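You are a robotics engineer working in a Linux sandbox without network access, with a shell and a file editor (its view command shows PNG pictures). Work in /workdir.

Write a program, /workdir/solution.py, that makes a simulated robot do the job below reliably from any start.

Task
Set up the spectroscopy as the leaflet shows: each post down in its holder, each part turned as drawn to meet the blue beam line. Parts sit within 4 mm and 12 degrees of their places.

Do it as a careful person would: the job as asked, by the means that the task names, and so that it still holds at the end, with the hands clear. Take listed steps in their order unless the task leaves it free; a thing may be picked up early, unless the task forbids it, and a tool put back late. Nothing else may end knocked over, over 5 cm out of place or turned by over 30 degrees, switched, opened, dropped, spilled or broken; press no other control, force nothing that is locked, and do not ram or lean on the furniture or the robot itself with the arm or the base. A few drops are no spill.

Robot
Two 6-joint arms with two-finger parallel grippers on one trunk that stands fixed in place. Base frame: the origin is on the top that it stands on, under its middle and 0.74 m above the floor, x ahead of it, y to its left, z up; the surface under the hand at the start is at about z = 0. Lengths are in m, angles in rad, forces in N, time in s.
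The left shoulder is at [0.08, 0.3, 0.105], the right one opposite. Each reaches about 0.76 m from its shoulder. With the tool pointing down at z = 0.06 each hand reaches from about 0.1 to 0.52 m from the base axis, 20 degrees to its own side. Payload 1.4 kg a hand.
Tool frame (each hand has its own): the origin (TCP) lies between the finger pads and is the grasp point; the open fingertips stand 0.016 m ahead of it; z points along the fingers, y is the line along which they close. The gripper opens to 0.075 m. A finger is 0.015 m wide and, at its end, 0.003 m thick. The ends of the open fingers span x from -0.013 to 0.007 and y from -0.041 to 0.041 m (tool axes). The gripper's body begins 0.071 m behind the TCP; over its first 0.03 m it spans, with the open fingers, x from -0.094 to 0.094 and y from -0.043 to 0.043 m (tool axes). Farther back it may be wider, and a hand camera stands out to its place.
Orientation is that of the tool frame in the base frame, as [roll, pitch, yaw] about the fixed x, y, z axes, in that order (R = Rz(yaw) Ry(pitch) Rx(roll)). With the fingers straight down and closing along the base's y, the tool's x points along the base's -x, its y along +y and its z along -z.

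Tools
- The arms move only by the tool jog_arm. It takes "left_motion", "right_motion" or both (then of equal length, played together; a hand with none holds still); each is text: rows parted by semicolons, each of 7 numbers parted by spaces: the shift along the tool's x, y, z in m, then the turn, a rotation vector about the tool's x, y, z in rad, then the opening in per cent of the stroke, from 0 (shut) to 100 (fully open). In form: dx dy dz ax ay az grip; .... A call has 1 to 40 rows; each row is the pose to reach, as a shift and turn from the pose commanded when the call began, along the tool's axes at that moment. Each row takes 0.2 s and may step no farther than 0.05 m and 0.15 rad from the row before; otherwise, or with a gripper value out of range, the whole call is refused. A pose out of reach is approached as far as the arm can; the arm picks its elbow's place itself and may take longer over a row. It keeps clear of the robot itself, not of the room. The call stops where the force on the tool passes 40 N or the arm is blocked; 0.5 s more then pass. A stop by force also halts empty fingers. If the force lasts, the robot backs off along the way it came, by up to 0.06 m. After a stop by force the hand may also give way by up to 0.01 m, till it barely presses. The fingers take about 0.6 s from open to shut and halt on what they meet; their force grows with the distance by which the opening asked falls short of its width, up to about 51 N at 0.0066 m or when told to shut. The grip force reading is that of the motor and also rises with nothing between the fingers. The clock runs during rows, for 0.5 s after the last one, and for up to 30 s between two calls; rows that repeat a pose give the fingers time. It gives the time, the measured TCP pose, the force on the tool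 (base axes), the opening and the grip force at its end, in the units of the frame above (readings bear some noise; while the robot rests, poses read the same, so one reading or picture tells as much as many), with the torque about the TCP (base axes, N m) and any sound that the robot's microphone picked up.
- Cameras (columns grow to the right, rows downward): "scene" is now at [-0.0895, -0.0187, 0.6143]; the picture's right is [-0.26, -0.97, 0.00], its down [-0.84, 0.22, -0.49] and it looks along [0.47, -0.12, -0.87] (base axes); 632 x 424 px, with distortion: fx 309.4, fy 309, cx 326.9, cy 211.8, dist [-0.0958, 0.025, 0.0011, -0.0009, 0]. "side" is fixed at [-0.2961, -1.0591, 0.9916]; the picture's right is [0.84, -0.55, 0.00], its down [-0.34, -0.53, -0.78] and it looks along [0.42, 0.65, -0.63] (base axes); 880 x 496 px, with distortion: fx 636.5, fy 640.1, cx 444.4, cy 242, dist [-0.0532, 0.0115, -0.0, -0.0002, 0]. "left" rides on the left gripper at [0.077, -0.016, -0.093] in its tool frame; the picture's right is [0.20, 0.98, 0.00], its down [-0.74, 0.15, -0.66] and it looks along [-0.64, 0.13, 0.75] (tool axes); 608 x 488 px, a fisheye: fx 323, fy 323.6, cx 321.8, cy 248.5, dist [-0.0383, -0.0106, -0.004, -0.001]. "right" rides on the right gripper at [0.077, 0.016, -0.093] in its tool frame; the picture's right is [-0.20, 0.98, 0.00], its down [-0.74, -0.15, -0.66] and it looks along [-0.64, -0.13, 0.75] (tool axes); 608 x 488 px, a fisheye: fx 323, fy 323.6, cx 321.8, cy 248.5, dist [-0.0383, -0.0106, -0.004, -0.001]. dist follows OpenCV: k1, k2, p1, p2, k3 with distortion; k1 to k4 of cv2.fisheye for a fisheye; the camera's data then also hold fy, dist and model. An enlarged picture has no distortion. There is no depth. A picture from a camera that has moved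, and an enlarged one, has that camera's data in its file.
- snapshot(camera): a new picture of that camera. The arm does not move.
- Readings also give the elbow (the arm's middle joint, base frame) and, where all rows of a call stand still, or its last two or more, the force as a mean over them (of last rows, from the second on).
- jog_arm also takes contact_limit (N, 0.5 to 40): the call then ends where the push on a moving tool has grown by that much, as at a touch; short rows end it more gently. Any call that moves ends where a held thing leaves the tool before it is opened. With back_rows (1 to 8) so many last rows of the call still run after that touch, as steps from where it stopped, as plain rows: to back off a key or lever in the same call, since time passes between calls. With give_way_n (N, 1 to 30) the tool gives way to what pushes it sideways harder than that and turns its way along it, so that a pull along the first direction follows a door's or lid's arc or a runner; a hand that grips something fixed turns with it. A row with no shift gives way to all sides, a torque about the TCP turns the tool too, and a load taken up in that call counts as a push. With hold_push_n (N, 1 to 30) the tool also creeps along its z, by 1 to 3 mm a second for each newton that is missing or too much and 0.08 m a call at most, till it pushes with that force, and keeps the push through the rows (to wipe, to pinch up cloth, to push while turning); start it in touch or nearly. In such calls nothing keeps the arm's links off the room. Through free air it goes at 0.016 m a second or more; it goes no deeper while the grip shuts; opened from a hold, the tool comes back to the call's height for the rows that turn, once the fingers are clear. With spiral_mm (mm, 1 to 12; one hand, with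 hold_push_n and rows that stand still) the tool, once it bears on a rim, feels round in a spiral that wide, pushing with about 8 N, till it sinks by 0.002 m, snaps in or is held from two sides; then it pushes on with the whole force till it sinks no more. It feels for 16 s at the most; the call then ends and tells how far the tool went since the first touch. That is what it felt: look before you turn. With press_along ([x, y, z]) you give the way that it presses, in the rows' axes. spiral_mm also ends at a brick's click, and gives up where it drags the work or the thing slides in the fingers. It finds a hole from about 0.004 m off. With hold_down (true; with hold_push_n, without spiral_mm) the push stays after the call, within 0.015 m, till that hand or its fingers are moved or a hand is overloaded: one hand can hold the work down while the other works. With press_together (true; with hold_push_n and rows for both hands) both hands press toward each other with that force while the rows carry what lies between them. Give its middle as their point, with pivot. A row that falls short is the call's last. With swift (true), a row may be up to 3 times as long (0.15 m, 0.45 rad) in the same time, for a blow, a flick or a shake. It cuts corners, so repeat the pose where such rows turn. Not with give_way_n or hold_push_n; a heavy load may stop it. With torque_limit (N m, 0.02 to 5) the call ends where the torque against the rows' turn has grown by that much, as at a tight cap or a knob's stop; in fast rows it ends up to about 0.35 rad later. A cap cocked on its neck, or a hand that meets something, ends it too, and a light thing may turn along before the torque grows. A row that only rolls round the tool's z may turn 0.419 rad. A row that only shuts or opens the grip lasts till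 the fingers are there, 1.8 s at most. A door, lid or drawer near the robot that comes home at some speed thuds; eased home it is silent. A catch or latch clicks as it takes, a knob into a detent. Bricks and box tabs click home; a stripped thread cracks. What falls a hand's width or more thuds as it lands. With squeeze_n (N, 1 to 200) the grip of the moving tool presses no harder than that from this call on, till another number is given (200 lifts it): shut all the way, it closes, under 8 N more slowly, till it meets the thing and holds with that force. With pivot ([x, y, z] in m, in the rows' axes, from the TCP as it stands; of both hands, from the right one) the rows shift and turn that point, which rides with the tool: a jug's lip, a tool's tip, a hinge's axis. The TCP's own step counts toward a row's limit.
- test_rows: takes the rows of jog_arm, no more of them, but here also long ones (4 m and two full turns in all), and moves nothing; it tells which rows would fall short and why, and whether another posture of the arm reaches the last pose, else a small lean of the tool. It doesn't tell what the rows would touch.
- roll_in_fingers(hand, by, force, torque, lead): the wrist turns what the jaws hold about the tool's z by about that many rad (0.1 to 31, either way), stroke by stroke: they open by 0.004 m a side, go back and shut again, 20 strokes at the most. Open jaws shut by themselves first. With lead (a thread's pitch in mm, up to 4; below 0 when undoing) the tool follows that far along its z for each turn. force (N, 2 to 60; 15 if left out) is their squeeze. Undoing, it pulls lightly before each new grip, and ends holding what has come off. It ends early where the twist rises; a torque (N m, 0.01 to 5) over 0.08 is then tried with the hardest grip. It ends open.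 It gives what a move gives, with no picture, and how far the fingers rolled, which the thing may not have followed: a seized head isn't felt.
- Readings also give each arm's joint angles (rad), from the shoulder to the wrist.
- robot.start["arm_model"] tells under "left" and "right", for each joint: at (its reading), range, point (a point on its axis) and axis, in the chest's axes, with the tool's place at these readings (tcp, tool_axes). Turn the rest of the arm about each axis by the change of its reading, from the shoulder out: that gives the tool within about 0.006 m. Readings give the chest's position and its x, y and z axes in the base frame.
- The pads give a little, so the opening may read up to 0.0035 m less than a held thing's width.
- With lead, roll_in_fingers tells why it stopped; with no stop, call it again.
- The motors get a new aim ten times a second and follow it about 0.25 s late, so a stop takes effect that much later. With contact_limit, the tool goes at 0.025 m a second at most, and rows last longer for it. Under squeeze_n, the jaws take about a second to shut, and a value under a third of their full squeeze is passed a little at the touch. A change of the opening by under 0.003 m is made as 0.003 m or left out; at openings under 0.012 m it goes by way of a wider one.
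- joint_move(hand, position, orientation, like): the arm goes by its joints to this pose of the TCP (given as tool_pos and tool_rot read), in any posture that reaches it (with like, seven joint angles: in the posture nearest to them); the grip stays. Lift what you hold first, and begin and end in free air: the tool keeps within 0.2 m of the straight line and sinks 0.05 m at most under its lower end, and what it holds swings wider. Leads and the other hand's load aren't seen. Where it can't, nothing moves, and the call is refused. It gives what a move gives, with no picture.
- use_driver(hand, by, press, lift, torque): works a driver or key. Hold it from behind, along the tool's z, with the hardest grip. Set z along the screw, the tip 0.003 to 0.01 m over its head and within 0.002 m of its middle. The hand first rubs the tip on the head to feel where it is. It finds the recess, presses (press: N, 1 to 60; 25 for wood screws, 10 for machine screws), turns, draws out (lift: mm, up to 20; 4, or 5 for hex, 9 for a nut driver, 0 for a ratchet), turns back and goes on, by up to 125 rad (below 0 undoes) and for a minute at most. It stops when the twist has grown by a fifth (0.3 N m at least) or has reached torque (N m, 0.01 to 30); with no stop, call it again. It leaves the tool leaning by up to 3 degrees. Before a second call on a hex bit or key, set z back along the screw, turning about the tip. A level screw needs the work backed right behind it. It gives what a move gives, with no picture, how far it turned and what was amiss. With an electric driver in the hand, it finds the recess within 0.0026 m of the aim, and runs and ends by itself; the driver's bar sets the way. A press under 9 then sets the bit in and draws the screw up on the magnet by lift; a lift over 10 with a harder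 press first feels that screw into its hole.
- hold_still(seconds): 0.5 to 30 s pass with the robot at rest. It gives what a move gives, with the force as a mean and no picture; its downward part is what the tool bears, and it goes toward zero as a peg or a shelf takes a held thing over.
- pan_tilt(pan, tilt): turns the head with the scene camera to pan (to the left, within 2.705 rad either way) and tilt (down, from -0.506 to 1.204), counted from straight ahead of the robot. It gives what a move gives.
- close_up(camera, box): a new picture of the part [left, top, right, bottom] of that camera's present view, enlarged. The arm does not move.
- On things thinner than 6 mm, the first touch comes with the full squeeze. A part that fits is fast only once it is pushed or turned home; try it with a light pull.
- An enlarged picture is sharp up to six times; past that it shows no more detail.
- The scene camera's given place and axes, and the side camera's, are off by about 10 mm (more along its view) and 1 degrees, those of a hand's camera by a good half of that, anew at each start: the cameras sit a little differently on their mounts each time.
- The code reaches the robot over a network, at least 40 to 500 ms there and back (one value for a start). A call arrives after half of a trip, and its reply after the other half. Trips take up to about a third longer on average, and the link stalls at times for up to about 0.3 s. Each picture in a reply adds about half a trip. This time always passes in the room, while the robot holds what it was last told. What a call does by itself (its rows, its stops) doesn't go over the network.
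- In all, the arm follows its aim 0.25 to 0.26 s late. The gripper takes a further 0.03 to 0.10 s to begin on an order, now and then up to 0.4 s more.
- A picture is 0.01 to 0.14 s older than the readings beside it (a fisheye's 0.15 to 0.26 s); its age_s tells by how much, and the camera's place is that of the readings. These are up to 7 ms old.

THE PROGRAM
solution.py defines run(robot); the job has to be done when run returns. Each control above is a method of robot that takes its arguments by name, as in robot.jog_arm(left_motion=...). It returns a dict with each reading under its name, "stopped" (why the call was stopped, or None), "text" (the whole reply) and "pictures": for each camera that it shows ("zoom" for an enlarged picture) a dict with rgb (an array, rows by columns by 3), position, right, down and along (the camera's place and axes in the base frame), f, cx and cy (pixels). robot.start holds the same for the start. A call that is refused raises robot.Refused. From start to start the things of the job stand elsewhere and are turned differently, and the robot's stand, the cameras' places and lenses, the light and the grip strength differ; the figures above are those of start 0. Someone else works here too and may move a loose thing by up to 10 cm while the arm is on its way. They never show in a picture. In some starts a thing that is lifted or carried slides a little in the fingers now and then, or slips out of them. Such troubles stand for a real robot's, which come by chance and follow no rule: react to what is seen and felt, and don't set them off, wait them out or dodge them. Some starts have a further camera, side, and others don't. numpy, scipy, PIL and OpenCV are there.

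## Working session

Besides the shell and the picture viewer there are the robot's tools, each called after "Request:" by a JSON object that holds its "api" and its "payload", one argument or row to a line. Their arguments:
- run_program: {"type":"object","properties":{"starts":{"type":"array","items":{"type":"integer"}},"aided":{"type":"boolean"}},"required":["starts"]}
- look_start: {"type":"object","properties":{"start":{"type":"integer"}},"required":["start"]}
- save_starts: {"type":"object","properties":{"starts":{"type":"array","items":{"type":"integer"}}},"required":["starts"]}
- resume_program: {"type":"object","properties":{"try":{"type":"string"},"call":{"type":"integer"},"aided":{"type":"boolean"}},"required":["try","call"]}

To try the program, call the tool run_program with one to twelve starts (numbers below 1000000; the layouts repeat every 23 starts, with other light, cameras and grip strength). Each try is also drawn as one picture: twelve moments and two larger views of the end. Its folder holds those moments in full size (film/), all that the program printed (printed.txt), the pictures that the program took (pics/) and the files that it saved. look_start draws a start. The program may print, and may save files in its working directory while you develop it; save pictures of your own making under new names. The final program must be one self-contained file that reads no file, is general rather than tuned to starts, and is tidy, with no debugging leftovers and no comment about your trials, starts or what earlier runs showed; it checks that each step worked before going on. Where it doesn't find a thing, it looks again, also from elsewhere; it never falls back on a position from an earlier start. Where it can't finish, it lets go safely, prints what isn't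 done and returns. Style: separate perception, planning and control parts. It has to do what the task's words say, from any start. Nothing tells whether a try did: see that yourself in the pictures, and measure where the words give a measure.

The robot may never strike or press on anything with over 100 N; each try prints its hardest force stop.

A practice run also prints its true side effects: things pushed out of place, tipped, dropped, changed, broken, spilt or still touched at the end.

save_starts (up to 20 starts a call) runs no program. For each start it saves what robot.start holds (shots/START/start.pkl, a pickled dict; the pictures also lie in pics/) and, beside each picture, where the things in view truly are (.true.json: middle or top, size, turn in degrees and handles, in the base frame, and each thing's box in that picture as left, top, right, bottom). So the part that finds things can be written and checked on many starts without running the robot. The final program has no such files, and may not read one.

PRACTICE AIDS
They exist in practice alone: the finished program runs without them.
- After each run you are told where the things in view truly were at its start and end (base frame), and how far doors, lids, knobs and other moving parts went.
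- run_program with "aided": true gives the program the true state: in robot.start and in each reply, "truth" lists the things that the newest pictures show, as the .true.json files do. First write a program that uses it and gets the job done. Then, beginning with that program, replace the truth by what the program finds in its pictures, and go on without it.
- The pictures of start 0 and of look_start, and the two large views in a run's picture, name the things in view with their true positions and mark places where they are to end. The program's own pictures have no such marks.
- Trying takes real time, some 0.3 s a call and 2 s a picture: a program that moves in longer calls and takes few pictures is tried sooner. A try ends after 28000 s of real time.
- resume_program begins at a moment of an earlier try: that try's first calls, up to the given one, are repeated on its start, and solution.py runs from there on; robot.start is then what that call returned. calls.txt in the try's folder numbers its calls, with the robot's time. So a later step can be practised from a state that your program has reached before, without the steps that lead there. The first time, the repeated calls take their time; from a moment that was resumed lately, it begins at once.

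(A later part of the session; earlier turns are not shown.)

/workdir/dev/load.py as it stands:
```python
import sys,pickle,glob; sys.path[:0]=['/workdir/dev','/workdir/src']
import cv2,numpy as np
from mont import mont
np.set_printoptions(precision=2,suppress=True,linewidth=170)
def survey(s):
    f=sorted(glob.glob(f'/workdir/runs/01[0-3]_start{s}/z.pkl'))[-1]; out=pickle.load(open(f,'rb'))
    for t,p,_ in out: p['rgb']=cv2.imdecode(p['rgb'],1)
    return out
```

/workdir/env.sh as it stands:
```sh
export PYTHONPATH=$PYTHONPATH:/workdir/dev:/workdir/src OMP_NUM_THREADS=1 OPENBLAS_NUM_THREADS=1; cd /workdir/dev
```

```bash
. /workdir/env.sh; PAD=2.2 python vw.py 019_start53 35 36 37 39 15 31; grep -v "cand\|calshot\|dots\|registered" ../runs/019_start53/log.txt | awk '/PLAN cube /{f=1} f' | sed -n '1,40p' | cut -c1-170; grep -v " mv \|cand\|calshot\|dots\|registered\|holders" ../runs/019_start53/log.txt | awk '/the cube did not go in/{n++} n>=3' | head -30 | cut -c1-170
```

```text
[ 231  266] PLAN cube table 3.2 L w32 lean 0/0 goal
[ 237  277]    mv l 30 d 373.9 err [-1.3 -1.  -0.3] [-0.1  0.1  0.2] F [-0.3  0.8  0.1] w 48.4   
[ 238  279]    mv l 11 d 51.6 err [-0.7 -0.2 -0.6] [-0.1 -0.1  0. ] F [0.  0.8 0.5] w 48.4   
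[ 239  279]   update cube table 0.70 sight 1.00 [0. 0. 0.] [-0.3 -0.1  0. ] at [133.3 645.3  36.2] v013_cubetable
[ 241  282]    mv l 10 d 17.9 err [ 0.1 -0.4 -0.3] [0.  0.1 0.1] F [-1.  -1.8 -0.8] w 48.4   
[ 241  282]   update cube table 0.68 sight 1.00 [0. 0. 0.] [-0.2  0.1 -0.1] at [133.3 645.3  36.2] v014_cubetable
[ 243  286]    mv l 14 d 37.4 err [1.  0.5 2. ] [ 0.1 -0.1  0.1] F [-0.4 -2.5 -0.1] w 48.4   
[ 245  288]    mv l 8 d 2.3 err [-0.2 -0.  -1.8] [-0.2 -0.1 -0.1] F [-0.2  1.  -0.7] w 48.4   
[ 246  289]    mv l 2 d 0.0 err [-0.3 -0.1  0. ] [-0.   0.   0.1] F [ 0.2 -1.3  0.7] w 31.4   
[ 247  290]    mv l 1 d 0.0 err [-0.3 -0.1  0. ] [-0.   0.   0.1] F [ 0.2 -0.4  0.4] w 31.4   
[ 247  290]  closed cube table width 31.4 of 32.0 [-0.5 -0.2 -1.8] [-0.2 -0.1  0. ]
[ 250  293]    mv l 12 d 30.0 err [-0.6 -0.6 -2.7] [-0.2  0.1 -0.1] F [-0.3  0.1 -0.7] w 31.2   
[ 251  293]   inhand 0.10 0.52 [-1.9 -0.5 11.7] [1.2 0.1 0.1] v015_held
[ 257  301]    mv l 30 d 510.9 err [-0.3  1.3 -3.1] [0.9 0.6 0. ] F [-1.8 -0.2 -2.1] w 31.2   
[ 258  302]    mv l 2 d 0.0 err [-0.1  1.8 -2.9] [0.8 0.6 0.1] F [-0.1 -0.8 -1.2] w 31.2   
[ 259  302]   inhand 0.58 0.58 [ 0.   0.1 -0.1] [-0.1 -0.1  0. ] v016_held
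[ 259  302]   holders True [31 51 56 27 40 29 41]
[ 262  305]    mv l 10 d 4.3 err [ 0.2 -0.4  0.7] [ 0.  -0.  -0.1] F [-2.7  0.8 -2.7] w 31.2   
[ 263  305]   inhand 0.59 0.59 [ 0.1  0.  -0.2] [-0.  -0.2 -0. ] v017_held
[ 263  305]   holders True [24 41 51 27 37 34 44]
[ 265  307]    mv l 8 d 1.4 err [1.  0.5 0.5] [ 0.  -0.2  0. ] F [-0.7  0.3 -1.2] w 31.2   
[ 267  309]    mv l 8 d 1.2 err [-0.6  0.2 -0.2] [ 0.  -0.1  0.3] F [-0.3 -0.6 -0.5] w 31.2   
[ 269  311]    mv l 8 d 0.7 err [ 0.4  0.1 -0.5] [-0.1  0.2 -0.4] F [-0.9  0.  -0.8] w 31.2   
[ 271  314]    mv l 10 d 13.1 err [ 0.3 -0.1  1.7] [-0.1 -0.4  0.4] F [ 0.4  0.2 -1.3] w 31.2   
[ 271  314]  down to 20.0 [ 0.8 -0.2 21.7] [-0.1 -0.4  0.4] F [ 0.4  0.2 -1.3]
[ 274  317]    mv l 12 d 22.5 err [ 0.4 -0.3  3.2] [-0.2 -0.4  0. ] F [1.1 0.5 0.5] w 31.2   
[ 274  317]  down to -2.5 [ 0.9 -0.5  0.7] [-0.2 -0.4  0. ] F [1.1 0.5 0.5]
[ 275  318]    mv l 1 d 3.3 err [-0.5 -0.2  0.4] [ 0.  0. -0.] F [-1.1  1.  -1.8] w 31.2   
[ 276  319]    mv l 2 d 0.0 err [-0.1 -0.1  0.5] [-0.  -0.1  0. ] F [ 0.   1.  -1.5] w 44.2   
[ 278  322]    mv l 14 d 38.5 err [-0.5 -1.5  0.8] [-0.1 -0.   0.2] F [ 2.7 -0.3  1.2] w 44.2   
[ 279  322]   holders True [31 46 56 28 43 35 42]
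[ 279  322]   update cube table 0.70 sight 0.86 [0.  0.2 0.8] [-0.2  0.   0.2] at [402.5 219.7  61.5] v018_cubetable
[ 279  322] step cube table True
[ 279  322] PLAN back mirror 11.1 R w50 lean 44/45 H3, L~ w50 lean 30/30 goal
[ 283  330]    mv l 30 d 305.2 err [-5.3  3.5  2.6] [-0.2 -0.6  0.5] F [ 0.1 -1.8  0.5] w 44.2   
[ 284  331]    mv l 3 d 37.9 err [-6.   3.5  1.7] [-0.3 -0.8  0.5] F [ 0.  -1.8  0.4] w 44.2   
[ 287  337]    mv r 24 d 502.3 err [ 1.5  2.  -2. ] [ 0.2  0.3 -0. ] F [-0.2  0.5 -0.7] w 66.8   
[ 288  337]   update mirror 0.44 sight 0.99 [ 0.  -1.   0.9] [ 0.1 -0.6  0.3] at [562.2 -36.1  22.3] v019_mirror
[ 289  340]    mv r 9 d 6.9 err [-0.1  0.9 -2.3] [-0.   0.4  0.3] F [0.7 0.3 0.1] w 66.8   
[ 290  340]   update mirror 0.43 sight 1.00 [-0.4 -0.6  0.2] [ 0.  -0.1  0. ] at [561.7 -36.6  22.5] v020_mirror
[ 706  723] PRINT the cube did not go in
[ 715  732]   inhand 0.52 0.52 [ 0.8 -0.1  0.9] [ 0.1 -0.  -0.1] v085_held
[ 722  739]  down to -2.5 [0.1 0.1 3.6] [-0.5 -0.2  0.1] F [-0.2  0.3  1.7]
[ 724  741]  down to -2.5 [0.1 0.1 3.6] [-0.6 -0.2  0.1] F [-0.3  0.4  2.3]
[ 726  743]  down to -5.5 [-0.1  0.   3.4] [-0.6 -0.2  0.1] F [ 0.7 -0.2  4.3]
[ 728  745]  down to -8.5 [-0.2  0.   3.2] [-0.6 -0.1  0.1] F [ 0.6 -0.5  5.7]
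[ 732  750]   update cube 0.63 sight 1.00 [ 0.  -0.3 -1.4] [-0.8  2.9 -0.5] at [200.  -10.3   8.7] v086_cube
[ 733  750] PLAN cube 13.0 L w20 lean 12/15 goal
[ 737  757]   update cube 0.60 sight 1.00 [1.  1.7 0. ] [ 0.2 -0.1  0.1] at [201.   -8.5   8.7] v087_cube
[ 740  760]   update cube 0.60 sight 1.00 [0.3 0.1 0. ] [0.5 0.3 0.4] at [201.3  -8.4   8.7] v088_cube
[ 746  768]  closed cube width 19.7 of 20.0 [-1.  -0.8  0.5] [-0.   0.1 -0.1]
[ 750  771]   inhand 0.57 0.57 [ 0.2  0.3 -0.9] [-0.  -0.   0.1] v089_held
[ 759  778]   inhand 0.45 0.45 [ 0.1 -0.1 -0.1] [ 0.1  0.1 -0. ] v090_held
[ 759  778]   update cube table 0.62 sight 0.68 [ 0.2 -0.3  0.1] [ 0.3  0.2 -0.4] at [402.5 219.1  61.8] v091_cubetable
[ 763  782]   inhand 0.59 0.59 [ 0.3 -0.1 -0.3] [ 0.   0.  -0.1] v092_held
[ 763  782]   update cube table 0.65 sight 0.53 [ 0.1  0.2 -0.1] [0.2 0.1 0.1] at [402.6 219.3  61.7] v093_cubetable
[ 767  784]  down to -2.5 [0.2 0.  2.6] [-0.1 -0.7  0.3] F [-1.3  0.3  1. ]
[ 770  786]  down to -2.5 [-0.  -0.5  2.7] [-0.1 -0.8  0.1] F [ 0.3 -0.8  0.8]
[ 775  791]   update cube 0.46 sight 0.73 [-0.4 -0.5  0.7] [ 1.3 -0.1  0.9] at [402.4 219.  102.5] v094_cube
[ 775  791] step cube True
[ 775  791] step cell False
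[ 775  791] PLAN iris 3.3 L w10 lean 15/15 goal
[ 779  797]   update iris 0.61 sight 0.99 [ 0.8 -0.7 -1.2] [ 0.2  0.  -0. ] at [289.2  46.6  49. ] v095_iris
[ 781  800]   update iris 0.63 sight 0.99 [ 0.3 -0.5 -1. ] [0.2 0.1 0.1] at [289.5  46.2  48.1] v096_iris
[ 785  806]  closed iris width 9.2 of 10.0 [ 0.6 -0.5  0.1] [-0.1 -0.  -0.1]
[ 789  808]   inhand 0.61 0.61 [ 0.4  0.1 -0.1] [ 0.3 -0.5  0.2] v097_held
[ 796  815]   inhand 0.59 0.59 [ 0.1  0.1 -0.1] [-0.1  0.4 -0.1] v098_held
[ 800  818]   inhand 0.62 0.62 [-0. -0. -0.] [ 0.  -0.   0.1] v099_held
[ 805  823]  down to 20.0 [-0.3 -1.  27.5] [-0.4 -0.7 -0. ] F [-0.5 -0.6  6.4]
[ 810  826]  down to -2.5 [ 5.5 -0.9  0.2] [-0.2 -1.1  0.1] F [ 0.2 -0.1  0.6]
```

View /workdir/pics/a.png

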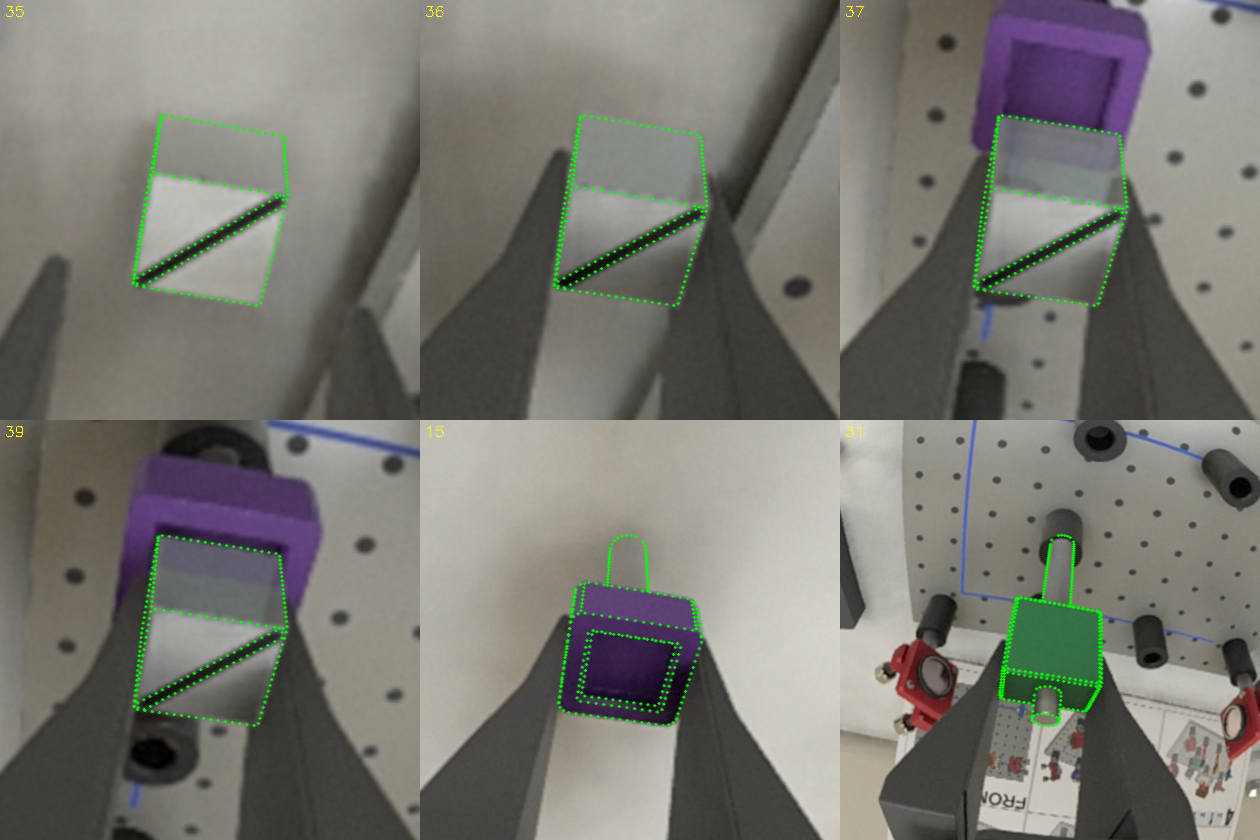

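```bash
cd /workdir; ls runs/019_start49 | grep -v "^v[0-9]" ; cat runs/019_start49/printed.txt | tail -5; for r in 019_start49 019_start51 013_start3; do echo == $r; grep -v " mv \|cand\|calshot\|dots\|registered\|holders" runs/$r/log.txt | awk '/PLAN cube [0-9]/{f=1} /PLAN iris/{f=0} /PLAN jacket/{f=1} f' | cut -c1-150; done
```

```text
calls.txt
film
film.png
log.txt
moves.pkl
pics
printed.txt
solution.py
standpoints.pkl
start.pkl
world0.pkl
the cube table did not go in
All parts are set up.
== 019_start49
[ 798  821] PLAN cube 5.7 R w20 lean 14/14 goal
[ 802  827]   update cube 0.61 sight 1.00 [0.8 0.3 0.1] [-0.3  0.6 -0. ] at [ 445.6 -453.6    7.9] v079_cube
[ 805  830]   update cube 0.65 sight 1.00 [ 0.6  0.2 -0.1] [-0.3  0.6  0.1] at [ 446.2 -453.3    7.8] v080_cube
[ 809  836]  closed cube width 19.6 of 20.0 [ 0.7  0.6 -0.1] [ 0.1  0.1 -0.1]
[ 813  839]   inhand 0.68 0.68 [ 0.8 -0.4 -0.9] [-0.2  0.5 -0.1] v081_held
[ 820  846]   inhand 0.59 0.59 [0.  0.1 0.4] [ 0.2  0.2 -0.1] v082_held
[ 820  846]   update cube table 0.65 sight 0.64 [-0.5  0.1  0.6] [ 0.3 -0.2 -0.8] at [308.1  39.1  62.8] v083_cubetable
[ 824  849]   inhand 0.52 0.52 [ 0.1  0.  -0.1] [-0.1 -0.1  0. ] v084_held
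[ 824  849]   update cube table 0.60 sight 0.61 [-0.   0.1  0.1] [ 0.2 -0.  -0.3] at [308.1  39.2  62.9] v085_cubetable
[ 832  858]  down to -2.5 [-0.1 -0.5  0.4] [ 0.2 -0.2  0.2] F [-0.6 -1.1 -1.1]
[ 835  860]  down to -2.5 [-0.2 -0.3  0.3] [ 0.3 -0.2  0.1] F [-0.2 -0.2 -0.3]
[ 839  865]   update cube 0.66 sight 0.73 [-0.1  0.6 -0.3] [ 2.4 -0.8 -0.5] at [307.9  39.3 102.7] v086_cube
[ 839  865] step cube True
[ 840  865] PLAN cell 6.6 R w25 lean 14/15 goal
[ 845  874]   update cell 0.51 sight 0.99 [ 0.6 -0.  -0.4] [ 0.4 -0.6  0.4] at [ 204.7 -365.7   11.3] v087_cell
[ 848  877]   update cell 0.56 sight 0.99 [ 0.1 -0.   0.3] [ 0.2 -0.3  0. ] at [ 204.8 -365.7   11.6] v088_cell
[ 853  886]  closed cell width 24.8 of 25.0 [-0.   0.1  0.2] [ 0.1  0.1 -0.1]
[ 856  889]   inhand 0.54 0.54 [ 0.6  0.2 -2.2] [0.1 1.3 0. ] v089_held
[ 867  898]   inhand 0.44 0.44 [-1.  -0.2  0.7] [ 0.  -0.8 -0.2] v090_held
[ 868  898]   update cradle 0.47 sight 0.44 [0.2 0.  3.2] [ 0.1 -0.2  0.3] at [224.8  47.1  66.9] v091_cradle
[ 871  902]   inhand 0.43 0.43 [-1.2 -0.2  1.1] [-0.  -0.8 -0. ] v092_held
[ 871  902]   update cradle 0.51 sight 0.43 [-0.   0.1 -1.6] [ 0.1 -0.2 -0.2] at [224.8  47.2  65.3] v093_cradle
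[ 877  907]  down to 0.0 [-0.1 -0.5  2.6] [ 0.1 -0.2  0.2] F [-0.1  2.9  1.9]
[ 881  909]  down to -2.5 [-0.2 -0.2 -0.4] [ 0.1 -0.   0.2] F [ 0.  -0.2  0.2]
[ 885  914]   update cell 0.54 sight 1.00 [-0.3 -0.9  0.9] [-0.7 -2.3  0.5] at [224.1  46.4 104.5] v094_cell
[ 885  914] step cell True
[1043 1064] PLAN jacket 10.8 R w53 lean 30/30 table, R w35 lean 30/30 goal
[1050 1075]   update jacket 0.73 sight 0.82 [-0.  -0.1 -0.5] [ 0.1 -0.2  0.1] at [ 405.6 -216.5   15.5] v113_jacket
[1052 1078]   update jacket 0.76 sight 0.80 [ 0.  -0.  -0.2] [ 0.1 -0.2  0. ] at [ 405.6 -216.5   15.3] v114_jacket
[1058 1087]  closed jacket width 52.8 of 53.0 [ 0.   0.3 -0.3] [-0.1 -0.1 -0.1]
[1062 1090]   inhand 0.75 0.75 [ 0.6 -0.2 -1. ] [0.1 0.9 0.1] v115_held
[1067 1095]   inhand 0.77 0.77 [-0.  -0.1  0. ] [-0.1 -0.4  0.1] v116_held
[1074 1102]  down to -2.5 [-0.1  0.3  2.4] [ 0.1 -0.1 -0. ] F [ 0.3 -2.   4.1]
[1076 1104]  down to -2.5 [-0.   0.3  2.4] [ 0.1 -0.1 -0.1] F [ 0.4 -0.3  4.5]
[1081 1110]   update jacket 0.72 sight 1.00 [-0.3 -0.3  0. ] [ 1.4 -0.7 -0.6] at [ 219.7 -230.3   15.8] v117_jacket
[1081 1110] PLAN jacket 4.2 R w35 lean 14/15 goal
[1086 1118]   update jacket 0.80 sight 0.98 [0. 0. 0.] [-0.4  0.5  0.5] at [ 219.7 -230.3   15.8] v118_jacket
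[1089 1121]   update jacket 0.83 sight 0.99 [0. 0. 0.] [-0.3  0.3 -0.1] at [ 219.7 -230.3   15.8] v119_jacket
[1093 1127]  closed jacket width 35.0 of 35.0 [-0.4 -0.2  0.4] [-0.1  0.1 -0.3]
[1097 1130]   inhand 0.77 0.77 [-0.9 -0.5 -0.1] [0.7 1.  0.2] v120_held
[1110 1141]   inhand 0.63 0.63 [ 0.2  0.1 -0.1] [-0.2 -0.2 -0.2] v121_held
[1110 1141]   update cradle 0.33 sight 0.41 [0.1 0.1 1.5] [ 0.  -0.2 -0.6] at [224.9  47.3  66.8] v122_cradle
[1115 1144]   inhand 0.63 0.63 [ 0.1  0.1 -0.1] [-0.2  0.  -0.1] v123_held
[1115 1144]   update cradle 0.49 sight 0.34 [ 0.2 -0.1  2.1] [ 0.1  0.1 -0. ] at [225.   47.1  68.9] v124_cradle
[1127 1153]  down to 1.0 [0.  0.2 3.2] [ 0.5 -0.2  0.1] F [ 1.7  2.7 -0.3]
[1131 1155]  down to -2.5 [ 1.3 -0.3 -0.2] [ 0.6 -0.2 -0.2] F [-0.1 -2.6 -2.1]
[1137 1161]   update jacket 0.56 sight 0.94 [ 0.3  0.3 -4.2] [ 2.2 -4.2 -1.2] at [224.9  47.4 105.5] v125_jacket
[1137 1161] step jacket False
[1152 1182]   review mirror 0.33 w2.2 [ 0.3 -0.1 -0.4] [-0.3 -0.4 -0.2]
[1152 1182]   review mirror 0.37 w1.5 [ 0.6  0.2 -0.2] [0.3 0.5 0.2]
[1152 1182]   review mirror 0.38 w3.2 [ 0.8 -0.  -1.4] [-0.2  0.3 -1.8]
[1152 1182]   review cube table 0.55 w2.5 [-0.   0.2 -0.2] [-0.1 -0.1  0.2]
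[1152 1182]   review detector 0.53 w3.8 [ 0.1 -0.5  0.3] [ 0.5 -0.   2.3]
[1152 1182]   review waveplate 0.41 w4.0 [ 0.8 -0.4 -1.7] [-0.  -0.4  0.4]
[1152 1182]   review collimator 0.31 w2.7 [-0.  -0.1 -1. ] [-0.  -0.   0.1]
[1152 1182]   review cell 0.00 w0.0 [0. 0. 0.] [0. 0. 0.]
[1152 1182]   review jacket 0.66 w3.1 [-0.2  0.9 -2.4] [-2.3  3.1  0.9]
[1152 1182]   review cradle 0.31 w1.5 [-0.6  0.9 -5.2] [-0.3 -0.3  0.5]
[1152 1182]   review iris 0.50 w2.2 [ 0.3 -0.3  0.7] [ 0.2 -0.5  1.8]
[1152 1182]   review cube 0.30 w3.5 [ 0.2  0.  -0.3] [-1.   0.6  1. ]
[1157 1190] PRINT All parts are set up.
[1157 1190] RSS 361 CPU 62
== 019_start51
[1302 1314] PLAN cube 5.9 R w20 lean 1/0 goal
[1307 1321]   update cube 0.65 sight 1.00 [ 0.   0.3 -0.5] [0.2 0.2 0.5] at [ 203.9 -143.7    8.3] v126_cube
[1309 1324]   update cube 0.67 sight 1.00 [ 0.3  0.  -0.1] [0.2 0.1 0. ] at [ 204.2 -143.7    8.1] v127_cube
[1314 1331]  closed cube width 19.8 of 20.0 [-0.1  0.2  0.2] [-0.   0.1  0. ]
[1318 1334]   inhand 0.62 0.62 [ 0.3 -0.5 -1. ] [ 0.   0.2 -0.1] v128_held
[1326 1340]   inhand 0.69 0.69 [ 0.3  0.1 -0.3] [-0.1 -0.   0.1] v129_held
[1326 1340]   update cube table 0.64 sight 0.69 [-0.1  0.2 -0.3] [-0.3 -0.5 -0.6] at [250.4 -14.1  61.5] v130_cubetable
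[1330 1343]   inhand 0.69 0.69 [ 0.1  0.  -0.3] [ 0.1 -0.   0.1] v131_held
[1330 1343]   update cube table 0.67 sight 0.52 [ 0.4  0.2 -0.4] [-0.3 -0.2 -0.6] at [250.8 -13.9  61.1] v132_cubetable
[1336 1348]  down to -2.5 [0.9 1.9 4.5] [ 0.8 -0.4 -0.1] F [-0.1  2.8  4.5]
[1340 1350]   inhand 0.68 0.68 [ 0. -0. -0.] [-0.1  0.   0. ] v133_held
[1340 1350]   update cube table 0.65 sight 0.54 [ 0.3  0.1 -0.6] [-0.3 -0.4  0.1] at [251.1 -13.7  60.5] v134_cubetable
[1350 1360]  down to -2.5 [-1.1  1.9  5.2] [ 1.2 -0.5  0.4] F [1.9 1.8 3.6]
[1354 1362]   inhand 0.66 0.66 [-0.1  0.1 -0.1] [-0.2 -0.   0.1] v135_held
[1354 1362]   update cube table 0.67 sight 0.57 [ 0.2 -0.2  0.4] [-0.2 -0.3  0.3] at [251.3 -13.9  60.9] v136_cubetable
[1363 1372]  down to -2.5 [1.8 0.5 4.6] [ 0.8 -0.6  0. ] F [0.7 0.9 4.7]
[1367 1374]   inhand 0.69 0.69 [-0.3 -0.1  0.3] [ 0.2 -0.2 -0.1] v137_held
[1367 1374]   update cube table 0.68 sight 0.51 [ 0.2  0.2 -0.7] [-0.2 -0.3 -0.7] at [251.5 -13.7  60.1] v138_cubetable
[1377 1384]  down to -2.5 [-0.3  0.3  2.3] [ 0.5 -0.1  0.2] F [1.2 1.4 2.6]
[1380 1386]  down to -2.5 [-0.6  0.3  2.4] [ 0.5 -0.1  0.2] F [1.2 1.7 3.5]
[1383 1391]   update cube 0.59 sight 0.76 [ 0.8 -0.7  1.2] [ 1.  -2.8 -0.9] at [251.2 -13.4 101.4] v139_cube
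[1383 1391] step cube True
[1384 1391] PLAN cell 3.8 R w25 lean 14/14 goal
[1387 1396]   update cell 0.46 sight 1.00 [ 0.  -1.7  0. ] [-0.8 -0.2 -0.4] at [ 255.1 -209.6   20.6] v140_cell
[1389 1399]   update cell 0.50 sight 1.00 [-0.1 -0.8  0.1] [-0.5  0.2 -0.1] at [ 255.  -210.4   20.7] v141_cell
[1394 1408]  closed cell width 24.8 of 25.0 [-0.3  0.1 -0.6] [ 0.  -0.  -0.1]
[1397 1411]   inhand 0.46 0.46 [-1.4  0.4  1.7] [-0.  -0.1 -0.1] v142_held
[1404 1418]   inhand 0.39 0.42 [-1.8  0.1  2.2] [-0.2 -1.3 -0.5] v143_held
[1404 1418]   update cradle 0.33 sight 0.59 [ 0.  -0.1 -0.2] [ 0.1  0.2 -0.8] at [333.1  -1.2  63.2] v144_cradle
[1407 1421]   inhand 0.48 0.48 [ 0.2 -0.3 -0.3] [ 0.1 -0.2  0.6] v145_held
[1407 1421]   update cradle 0.27 sight 0.50 [ 0.   0.1 -0.2] [-0.1  0.1  0.3] at [333.2  -1.2  62.9] v146_cradle
[1413 1426]  down to 0.0 [ 0.1 -0.2  3.2] [ 0.4 -0.2  0.2] F [1.5 1.8 0.6]
[1415 1428]  down to -2.5 [0.1 0.2 1.9] [ 0.8 -0.2  0.2] F [0.3 1.6 1.7]
[1419 1434]   update cell 0.46 sight 0.92 [ 0.  -0.2  1.5] [ 1.6 -0.5  0.1] at [333.6  -1.2 102.7] v147_cell
[1419 1434] step cell True
[1546 1577] PLAN jacket 3.4 R w35 lean 15/14 goal
[1555 1596]   update jacket 0.63 sight 1.00 [0. 0. 0.] [-0.1  0.5 -0.2] at [ 262.5 -444.1   17.3] v166_jacket
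[1557 1599]   update jacket 0.65 sight 1.00 [0. 0. 0.] [ 0.   0.5 -0.2] at [ 262.5 -444.1   17.3] v167_jacket
[1562 1606]  closed jacket width 34.8 of 35.0 [-0.4 -0.3 -0.9] [ 0.  -0.1 -0. ]
[1566 1609]   inhand 0.74 0.74 [ 0.4 -0.6 -1.3] [0.2 0.6 0.2] v168_held
[1578 1617]   inhand 0.72 0.72 [ 0.2 -0.  -0. ] [ 0.2  0.3 -0. ] v169_held
[1578 1617]   update cradle 0.30 sight 0.52 [ 0.1 -0.4 -0.6] [0.1 0.1 0.6] at [333.3  -1.6  62.3] v170_cradle
[1583 1620]   inhand 0.69 0.69 [-0.1 -0.   0.1] [-0.1 -0.   0.1] v171_held
[1583 1620]   update cradle 0.35 sight 0.47 [0.  0.2 0. ] [-0.   0.   0.1] at [333.3  -1.4  62.4] v172_cradle
[1602 1630]  down to 1.0 [-0.8 -0.1  8.6] [ 0.7 -0.7  0.2] F [0.4 0.9 2.3]
[1606 1632]  down to -2.5 [-0.1 -0.7  7.9] [ 0.9 -0.8  0.1] F [-0.6  0.   1.9]
[1611 1634]  down to -5.5 [ 0.2 -0.2  7.3] [ 0.9 -0.8  0.2] F [0.5 0.1 2.9]
[1616 1636]  down to -8.5 [1.8 1.1 2.7] [ 1.  -1.2  0.2] F [0.8 0.5 2.4]
[1620 1641]   update jacket 0.52 sight 0.89 [-1.2 -0.2  2.6] [-1.1  3.   0.2] at [332.6  -1.4 105.8] v173_jacket
[1620 1641] PLAN jacket 3.6 L w35 lean 26/29 goal
[1627 1654]   update jacket 0.48 sight 0.88 [-0.7 -0.2  0.5] [-0.1  0.2  0. ] at [331.9  -1.6 106.3] v174_jacket
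[1630 1657]   update jacket 0.42 sight 0.88 [0.2 0.1 0.2] [0.2 0.5 0.1] at [332.1  -1.5 106.5] v175_jacket
[1635 1664]  closed jacket width 34.8 of 35.0 [-0.3  0.9  0.4] [ 0.2 -0.1  0.1]
[1641 1667]   inhand 0.21 0.38 [-3.   0.2 -1.9] [-0.5  7.8 -0.3] v176_held
[1645 1670]   inhand 0.45 0.45 [ 0.1 -0.  -0.1] [-0.1 -0.  -0. ] v177_held
[1645 1670]   update cradle 0.31 sight 0.44 [-0.1  0.1  0.6] [ 0.1 -0.1  1.1] at [333.2  -1.3  63. ] v178_cradle
[1649 1673]   inhand 0.44 0.44 [ 0.1 -0.1 -0. ] [ 0.1 -0.1  0.1] v179_held
[1649 1673]   update cradle 0.32 sight 0.38 [-0.   0.1 -0.1] [-0.   0.1 -0. ] at [333.2  -1.2  62.9] v180_cradle
[1662 1683]  down to 1.0 [0.1 0.1 4.1] [-0.  -0.2 -0. ] F [ 1.1 -0.6 -0.7]
[1666 1685]  down to -2.5 [ 0.7 -0.3  0.6] [-0.  -0.4  0.2] F [ 0.1 -0.9 -0.8]
[1670 1690]   update jacket 0.56 sight 0.79 [ 0.4  0.2 -0.1] [ 0.4 -1.  -0.1] at [334.   -0.9 103.6] v181_jacket
[1670 1690] step jacket True
[1683 1712]   review mirror 0.41 w2.4 [-0.1  0.4 -0.7] [ 0.7  0.5 -0.3]
[1683 1712]   review mirror 0.14 w0.7 [0. 0. 0.] [0. 0. 0.]
[1684 1712]   review cube table 0.38 w2.1 [ 0.5 -0.8  1.3] [0.8 0.5 0.6]
[1684 1712]   review detector 0.48 w3.0 [ 0.1 -1.  -0.1] [ 0.5 -0.   1. ]
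[1684 1712]   review waveplate 0.42 w2.5 [0.2 0.5 0.3] [-0.3 -0.5  0. ]
[1684 1712]   review collimator 0.42 w1.9 [0.1 0.3 2.2] [-0.1  0.1 -0.2]
[1684 1712]   review cell 0.11 w0.1 [0. 0. 0.] [0. 0. 0.]
[1684 1712]   review jacket 0.56 w3.8 [-1.2 -0.5  0.9] [-1.3  1.3 -0.9]
[1684 1712]   review iris 0.49 w3.8 [ 0.2  0.  -0.5] [ 0.1 -0.1 -0.4]
[1684 1712]   review cube 0.39 w3.3 [ 0.3 -0.8  0.5] [1.  3.8 1.6]
[1684 1712]   review cradle 0.29 w1.6 [-0.5 -0.2  1.1] [-0.  -0.3  0.2]
[1684 1712] step end mirror False
[1684 1712] step cradle True
[1684 1712] step cube table True
[1684 1712] step back mirror True
[1684 1712] step front mirror True
[1684 1712] step detector True
[1684 1712] step cube True
[1684 1712] step cell True
[1684 1712] step iris True
[1684 1712] step waveplate True
[1684 1712] step collimator True
[1684 1712] step jacket True
[1698 1735]   review mirror 0.38 w2.5 [-0.4  0.2 -1.1] [ 0.2  0.3 -0.6]
[1698 1735]   review mirror 0.35 w2.3 [-0.2 -0.6 -0.9] [-0.3  0.1 -0.3]
[1698 1735]   review cube table 0.47 w1.9 [-0.6 -0.4 -0.1] [ 0.3 -0.3  0.7]
[1698 1735]   review detector 0.49 w3.5 [ 0.1 -0.1  0.5] [ 0.1  0.2 -0.3]
[1698 1735]   review waveplate 0.51 w2.9 [ 0.9 -0.3 -3.3] [0.2 0.  0.2]
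[1699 1735]   review collimator 0.45 w2.9 [ 0.5 -0.1 -0.1] [ 0.2 -0.1  0.9]
[1699 1735]   review cell 0.06 w0.0 [0. 0. 0.] [0. 0. 0.]
[1699 1735]   review jacket 0.57 w3.6 [ 0.6 -0.3 -1.6] [ 2.5 -0.9  1.3]
[1699 1735]   review iris 0.48 w2.4 [ 0.2  0.1 -1.8] [ 0.1 -0.1  1.4]
[1699 1735]   review cube 0.33 w3.6 [ 0.  -0.3 -0.5] [-0.9 -0.5 -0.5]
[1699 1735]   review cradle 0.20 w1.4 [0. 0. 0.] [0. 0. 0.]
[1699 1735] step end mirror False
[1699 1735] step cradle True
[1699 1735] step cube table True
[1699 1735] step back mirror True
[1699 1735] step front mirror True
[1699 1735] step detector True
[1699 1735] step cube True
[1699 1735] step cell True
[1699 1735] step iris True
[1699 1735] step waveplate True
[1699 1735] step collimator True
[1699 1735] step jacket True
[1715 1760]   review mirror 0.40 w3.2 [-0.   0.1 -0.3] [0.3 0.  0.8]
[1715 1760]   review mirror 0.40 w2.0 [-1.   0.5 -0.9] [-0.1  0.6  0.7]
[1715 1760]   review cube table 0.49 w2.0 [-0.3  0.2 -2.1] [-0.1 -0.1 -0.8]
[1715 1760]   review detector 0.47 w2.8 [ 0.  -0.5 -1.5] [-0.2  0.  -0.8]
[1715 1760]   review waveplate 0.47 w3.3 [0.3 0.4 1. ] [-0.  -0.  -0.2]
[1715 1760]   review collimator 0.41 w1.0 [ 0.1 -0.3 -0.6] [0.1 0.2 0.1]
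[1715 1760]   review cell 0.00 w0.0 [0. 0. 0.] [0. 0. 0.]
[1715 1760]   review jacket 0.58 w2.5 [-0.2  0.8 -0.1] [-1.8  1.1 -0.4]
[1715 1760]   review iris 0.54 w2.9 [ 0.3 -0.1  2. ] [ 0.3  0.3 -0.8]
[1715 1760]   review cube 0.34 w3.0 [-1.   0.1  0. ] [ 0.  -0.7  0.6]
[1715 1760]   review cradle 0.28 w0.9 [0. 0. 0.] [0. 0. 0.]
[1718 1766] PRINT Not done: end mirror
[1718 1766] RSS 367 CPU 122
== 013_start3
[ 775  871] PLAN cube 4.6 R w20 lean 14/15 goal
[ 779  877]   update cube 0.59 sight 0.97 [-1.41  0.01 -2.85] [-1.1  -0.83 -0.05] at [ 437.05 -460.26    7.15] v078_cube
[ 781  880]   update cube 0.65 sight 1.00 [1.13 0.36 2.23] [-0.06  0.81  0.35] at [ 438.18 -459.89    9.38] v079_cube
[ 788  891]  closed cube width 19.8 of 20.0 [-0.04 -0.56 -1.7 ] [0.07 0.17 0.03]
[ 790  893]   inhand 0.64 0.64 [ 0.51 -0.56 -0.98] [-0.16  0.44 -0.1 ] v080_held
[ 797  900]   inhand 0.55 0.55 [ 0.39  0.07 -0.18] [ 0.08  0.48 -0.09] v081_held
[ 797  900]   update cube table 0.58 sight 0.49 [-0.78  0.08  0.3 ] [0.15 0.1  0.04] at [305.98  34.3   62.56] v082_cubetable
[ 803  906]   inhand 0.50 0.50 [ 0.08  0.01 -0.13] [ 0.05  0.12 -0.09] v083_held
[ 803  906]   update cube table 0.59 sight 0.49 [-0.01  0.05 -0.05] [ 0.1  -0.02 -0.02] at [305.97  34.35  62.51] v084_cubetable
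[ 810  913]  down to -2.5 [0.94 0.44 1.25] [ 0.14 -0.33 -0.01] F [1.3 3.6 4.7]
[ 816  918]   update cube 0.57 sight 0.73 [ 0.19  0.3  -0.48] [ 0.23 -0.26  1.42] at [306.16  34.33 102.12] v085_cube
[ 816  918] PRINT cube True
[ 816  918] PLAN cell 5.7 R w25 lean 15/15 goal
[ 821  927]   update cell 0.38 sight 0.99 [-3.15 -0.17  2.34] [-0.28  0.19  1.13] at [ 195.39 -370.68   14.47] v086_cell
[ 824  930]   update cell 0.47 sight 0.99 [ 1.64  0.66 -1.91] [ 0.45 -0.72  0.51] at [ 197.03 -370.02   12.56] v087_cell
[ 831  942]  closed cell width 25.1 of 25.0 [ 0.89 -0.16  0.36] [-0.07 -0.76 -0.19]
[ 834  944]   inhand 0.54 0.54 [ 0.9  -0.25 -1.72] [-0.09  0.51  0.31] v088_held
[ 843  952]   inhand 0.40 0.40 [ 0.05  0.25 -0.18] [ 0.03  0.35 -0.27] v089_held
[ 843  952]   update cradle 0.51 sight 0.38 [-0.16  0.06  0.  ] [-0.1  -0.21 -0.07] at [222.68  43.53  63.67] v090_cradle
[ 851  960]   inhand 0.39 0.39 [0.01 0.04 0.06] [-0.01  0.15 -0.08] v091_held
[ 851  960]   update cradle 0.52 sight 0.43 [ 0.07 -0.07 -0.01] [ 0.04 -0.22  0.01] at [222.75  43.47  63.67] v092_cradle
[ 854  964]  down to -2.5 [ 0.3  -0.26  0.9 ] [-0.16 -0.11  0.16] F [-1.2  3.4  6.1]
[ 859  969]   update cell 0.52 sight 0.97 [-0.04 -0.38  0.74] [-0.04 -0.21  1.44] at [222.35  43.23 102.66] v093_cell
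[ 859  969] PRINT cell True
[1123 1251] PLAN jacket 10.6 R w53 lean 29/30 table, L w35 lean 15/15 goal
[1130 1263]   update jacket 0.72 sight 0.84 [-1.48  1.98  0.56] [ 0.13 -0.49  0.34] at [ 398.6  -221.01   16.4 ] v119_jacket
[1133 1267]   update jacket 0.58 sight 0.80 [71.95 -1.37 -0.48] [ 0.09 -1.08 -0.92] at [ 470.55 -222.38   15.92] v120_jacket
[1133 1267] PRINT the jacket lies differently than planned for
[1134 1267] PLAN jacket 8.9 R w35 lean 30/30 goal
[1137 1273]   update jacket 0.63 sight 1.00 [ 2.16 -4.9   0.44] [-0.94  0.55  0.32] at [ 472.71 -227.28   16.36] v121_jacket
[1137 1273] PRINT no room for the fingers at the jacket
[1138 1273] PLAN jacket 10.6 R w53 lean 14/15 table, R w35 lean 15/15 goal
[1143 1280]   update jacket 0.72 sight 0.96 [-4.59  3.05 -0.39] [ 0.21 -0.24  0.31] at [ 468.11 -224.23   15.98] v122_jacket
[1145 1283]   update jacket 0.71 sight 0.91 [0.47 0.64 0.57] [ 0.23 -0.19  0.25] at [ 468.58 -223.59   16.54] v123_jacket
[1151 1293]  closed jacket width 52.8 of 53.0 [ 0.16 -0.18 -1.89] [-0.17  0.32 -0.34]
[1154 1294]   inhand 0.74 0.74 [ 0.71 -0.35 -1.5 ] [0.14 0.5  0.11] v124_held
[1159 1299]   inhand 0.79 0.79 [ 0.09  0.   -0.21] [0.1  0.02 0.03] v125_held
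[1167 1307]   inhand 0.79 0.79 [ 0.12  0.   -0.05] [ 0.1   0.15 -0.01] v126_held
[1174 1314]  down to -2.5 [0.53 0.56 0.66] [-0.09 -0.09  0.14] F [-2.7 -1.7  2.7]
[1178 1320]   update jacket 0.79 sight 1.00 [1.43 0.43 0.19] [-0.66  0.56  0.24] at [ 261.43 -229.57   15.94] v127_jacket
[1179 1320] PLAN jacket 4.3 R w35 lean 14/15 goal
[1182 1326]   update jacket 0.79 sight 0.98 [-1.29 -2.04 -0.23] [-0.13  0.33  0.29] at [ 260.14 -231.61   15.71] v128_jacket
[1185 1329]   update jacket 0.81 sight 0.99 [0.05 0.04 0.5 ] [ 0.08 -0.02  0.13] at [ 260.19 -231.57   16.2 ] v129_jacket
[1192 1340]  closed jacket width 35.0 of 35.0 [-0.61  0.79 -1.57] [ 0.16  0.37 -0.07]
[1194 1342]   inhand 0.77 0.77 [-0.37 -0.36 -0.2 ] [-0.2   0.32  0.39] v130_held
[1209 1355]   inhand 0.64 0.64 [0.15 0.04 0.03] [-0.35  0.31 -0.21] v131_held
[1209 1355]   update cradle 0.41 sight 0.43 [-0.56 -0.19  0.27] [-0.06  0.37  0.1 ] at [222.19  43.27  63.93] v132_cradle
[1223 1363]   inhand 0.63 0.63 [-0.07  0.04  0.08] [-0.14 -0.04 -0.08] v133_held
[1223 1363]   update cradle 0.52 sight 0.32 [ 0.45 -0.56 -0.31] [ 0.04 -0.24 -0.17] at [222.64  42.72  63.62] v134_cradle
[1234 1371]  down to -2.5 [-0.12  0.55  0.08] [ 0.34  0.06 -0.19] F [ 1.4  3.7 -0.5]
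[1238 1376]   update jacket 0.55 sight 0.80 [ 0.01  0.27 -1.72] [ 0.22 -0.1   0.04] at [222.36  43.15 102.7 ] v135_jacket
[1238 1376] PRINT jacket True
```

```bash
cd /workdir; grep -v " mv \|cand\|calshot\|dots\|registered\|holders" runs/019_start49/log.txt | awk '/PLAN cube table/{f=1} /PLAN back/{f=0} f' | cut -c1-150
```

```text
[ 225  247] PLAN cube table 3.3 L w32 lean 14/15 goal
[ 230  253]   update cube table 0.66 sight 1.00 [ 0.5  0.2 -0.3] [-0.1 -0.3  0. ] at [293.3 384.7  34.5] v016_cubetable
[ 232  256]   update cube table 0.66 sight 1.00 [0.3 0.1 0.1] [ 0.1 -0.1  0.1] at [293.6 384.8  34.6] v017_cubetable
[ 236  262]  closed cube table width 31.5 of 32.0 [-0.1 -0.2  0. ] [ 0.2 -0.1  0. ]
[ 240  265]   inhand 0.51 0.51 [ 0.3  0.2 -1.1] [ 0.3 -0.1 -0.1] v018_held
[ 249  272]   inhand 0.40 0.40 [ 0.  -0.1  0. ] [0.1 0.1 0. ] v019_held
[ 252  275]   inhand 0.45 0.45 [-0.  0.  0.] [-0. -0.  0.] v020_held
[ 259  282]  down to 20.0 [ 1.5 -1.9 31. ] [-1.1 -0.9 -0.4] F [0.  1.3 3. ]
[ 263  285]   inhand 0.44 0.44 [ 0.   0.  -0.1] [-0.   0.1  0. ] v021_held
[ 270  292]  down to 20.0 [-2.4 -1.1 30.8] [-0.9 -0.6 -0.3] F [-0.3 -0.8  4.7]
[ 274  295]   inhand 0.44 0.44 [-0.   0.1  0. ] [-0. -0.  0.] v022_held
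[ 282  305]  down to 20.0 [ 3.6 -1.2 30.8] [-1.  -0.9 -0.3] F [-0.6  0.3  3.2]
[ 286  307]   inhand 0.44 0.44 [-0. -0. -0.] [-0. -0. -0.] v023_held
[ 295  317]  down to 20.0 [-0.7 -2.9 30.9] [-1.  -0.9 -0.2] F [-0.4 -0.1  3.5]
[ 299  319]   inhand 0.43 0.43 [ 0.  -0.1 -0.1] [-0.  0. -0.] v024_held
[ 308  329]  down to 20.0 [ 3.   1.3 31.1] [-0.8 -0.9 -0.1] F [0.4 0.  4.5]
[ 312  332]   inhand 0.45 0.45 [-0.   0.2  0. ] [-0. -0.  0.] v025_held
[ 317  337]  down to 20.0 [ 2.3 -3.4 30.7] [-1.  -0.9 -0.2] F [0.5 0.2 3.1]
[ 321  339]   inhand 0.42 0.42 [ 0.  -0.1 -0.1] [ 0.1  0.  -0.1] v026_held
[ 328  347]  down to 20.0 [-0.3  2.5 31.1] [-0.8 -0.7 -0.1] F [0.1 0.2 3.2]
[ 332  349]   inhand 0.42 0.42 [ 0.1 -0.  -0. ] [-0.1  0.1  0.1] v027_held
[ 341  359]  down to 20.0 [-5.   0.6 31.3] [-0.8 -0.6 -0.2] F [ 0.1 -0.7  3.7]
[ 345  362]   inhand 0.43 0.43 [-0.   0.1 -0. ] [-0.1 -0.   0.1] v028_held
[ 348  364]  down to 20.0 [ 6.6 -1.7 31. ] [-0.8 -0.7 -0.1] F [ 1.1 -0.9  3.2]
[ 352  367]   inhand 0.42 0.42 [ 0.  -0.  -0.1] [ 0.1 -0.  -0.1] v029_held
[ 359  374]  down to 20.0 [-4.7 -2.4 30.9] [-0.6 -0.6 -0.1] F [ 0.2 -0.2  3.4]
[ 363  377]   inhand 0.44 0.44 [-0. -0.  0.] [0. 0. 0.] v030_held
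[ 372  387]  down to 20.0 [ 4.9  1.4 31.1] [-1.  -0.8 -0. ] F [-1.4  0.9  1.9]
[ 376  389]   inhand 0.43 0.43 [-0.   0.1  0. ] [-0.1  0.   0. ] v031_held
[ 384  397]  down to 20.0 [-1.3 -6.1 30.8] [-0.8 -0.9 -0.3] F [0.2 0.  3.2]
[ 387  399]   inhand 0.42 0.42 [ 0.  -0.1 -0.1] [ 0.1 -0.   0. ] v032_held
[ 397  409]  down to 20.0 [ 5.   3.3 30.9] [-1.  -1.   0.1] F [-0.1 -0.5  3.4]
[ 401  412]   inhand 0.44 0.44 [-0.   0.2  0. ] [-0.3  0.   0. ] v033_held
[ 406  417]  down to 20.0 [-0.8 -6.1 30.7] [-0.9 -0.7 -0.2] F [0.3 0.5 4.5]
[ 410  419]   inhand 0.40 0.40 [-0.1 -0.3  0.1] [ 0.4 -0.1 -0. ] v034_held
[ 414  425]  down to 20.0 [ 1.4  3.6 31. ] [-1.1 -0.8 -0.1] F [-0.3 -0.1  4. ]
[ 419  428]   inhand 0.43 0.43 [ 0.1  0.2 -0.1] [-0.4  0.1  0.1] v035_held
[ 424  433]  down to 20.0 [ 2.3 -4.9 30.9] [-0.9 -0.7 -0.3] F [-0.4  0.5  3.5]
[ 428  436]   inhand 0.38 0.38 [ 0.  -0.2 -0. ] [ 0.3 -0.  -0.1] v036_held
[ 433  441]  down to 20.0 [-0.3  3.5 31.2] [-0.7 -0.9 -0.1] F [-0.3 -0.5  3.5]
[ 437  444]   inhand 0.41 0.41 [-0.   0.2 -0. ] [-0.3  0.   0.1] v037_held
[ 446  454]  down to 20.0 [ 6.  -4.3 31.1] [-0.9 -1.1 -0.1] F [1.  0.4 3.1]
[ 449  456]   inhand 0.40 0.40 [ 0.  -0.2 -0.1] [ 0.2 -0.  -0. ] v038_held
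[ 454  461]  down to 20.0 [-3.   1.6 30.8] [-1.1 -0.8 -0.2] F [ 0.2 -0.4  4.8]
[ 457  464] PRINT the cube table did not go in
[ 457  464] PLAN cube table 3.1 L w32 lean 15/15 goal
[ 460  467]   inhand 0.45 0.45 [ 0.  0. -0.] [-0.1  0.1  0. ] v039_held
[ 464  470]   inhand 0.41 0.41 [-0.1 -0.   0.1] [ 0.1 -0.  -0.1] v040_held
[ 472  479]  down to 20.0 [ 0.2 -0.5 21.9] [-0.2 -0.2  0. ] F [ 0.3 -0.8 -0.9]
[ 476  482]  down to -2.5 [ 0.8 -0.6  5.6] [-0.5 -0.5 -0.2] F [ 1.4 -0.9  2.2]
[ 478  484]  down to -5.5 [ 1.1 -0.6  5.4] [-0.6 -0.7 -0.3] F [ 1.5 -1.4  3.3]
[ 481  486]  down to -8.5 [ 1.1 -1.   4.6] [-0.9 -1.  -0.3] F [ 1.3 -0.3  3.8]
[ 486  491]   update cube table 0.60 sight 0.82 [0.5 0.1 1.5] [ 0.3  0.1 -0.1] at [308.6  39.   62.2] v041_cubetable
[ 486  491] step cube table True
```

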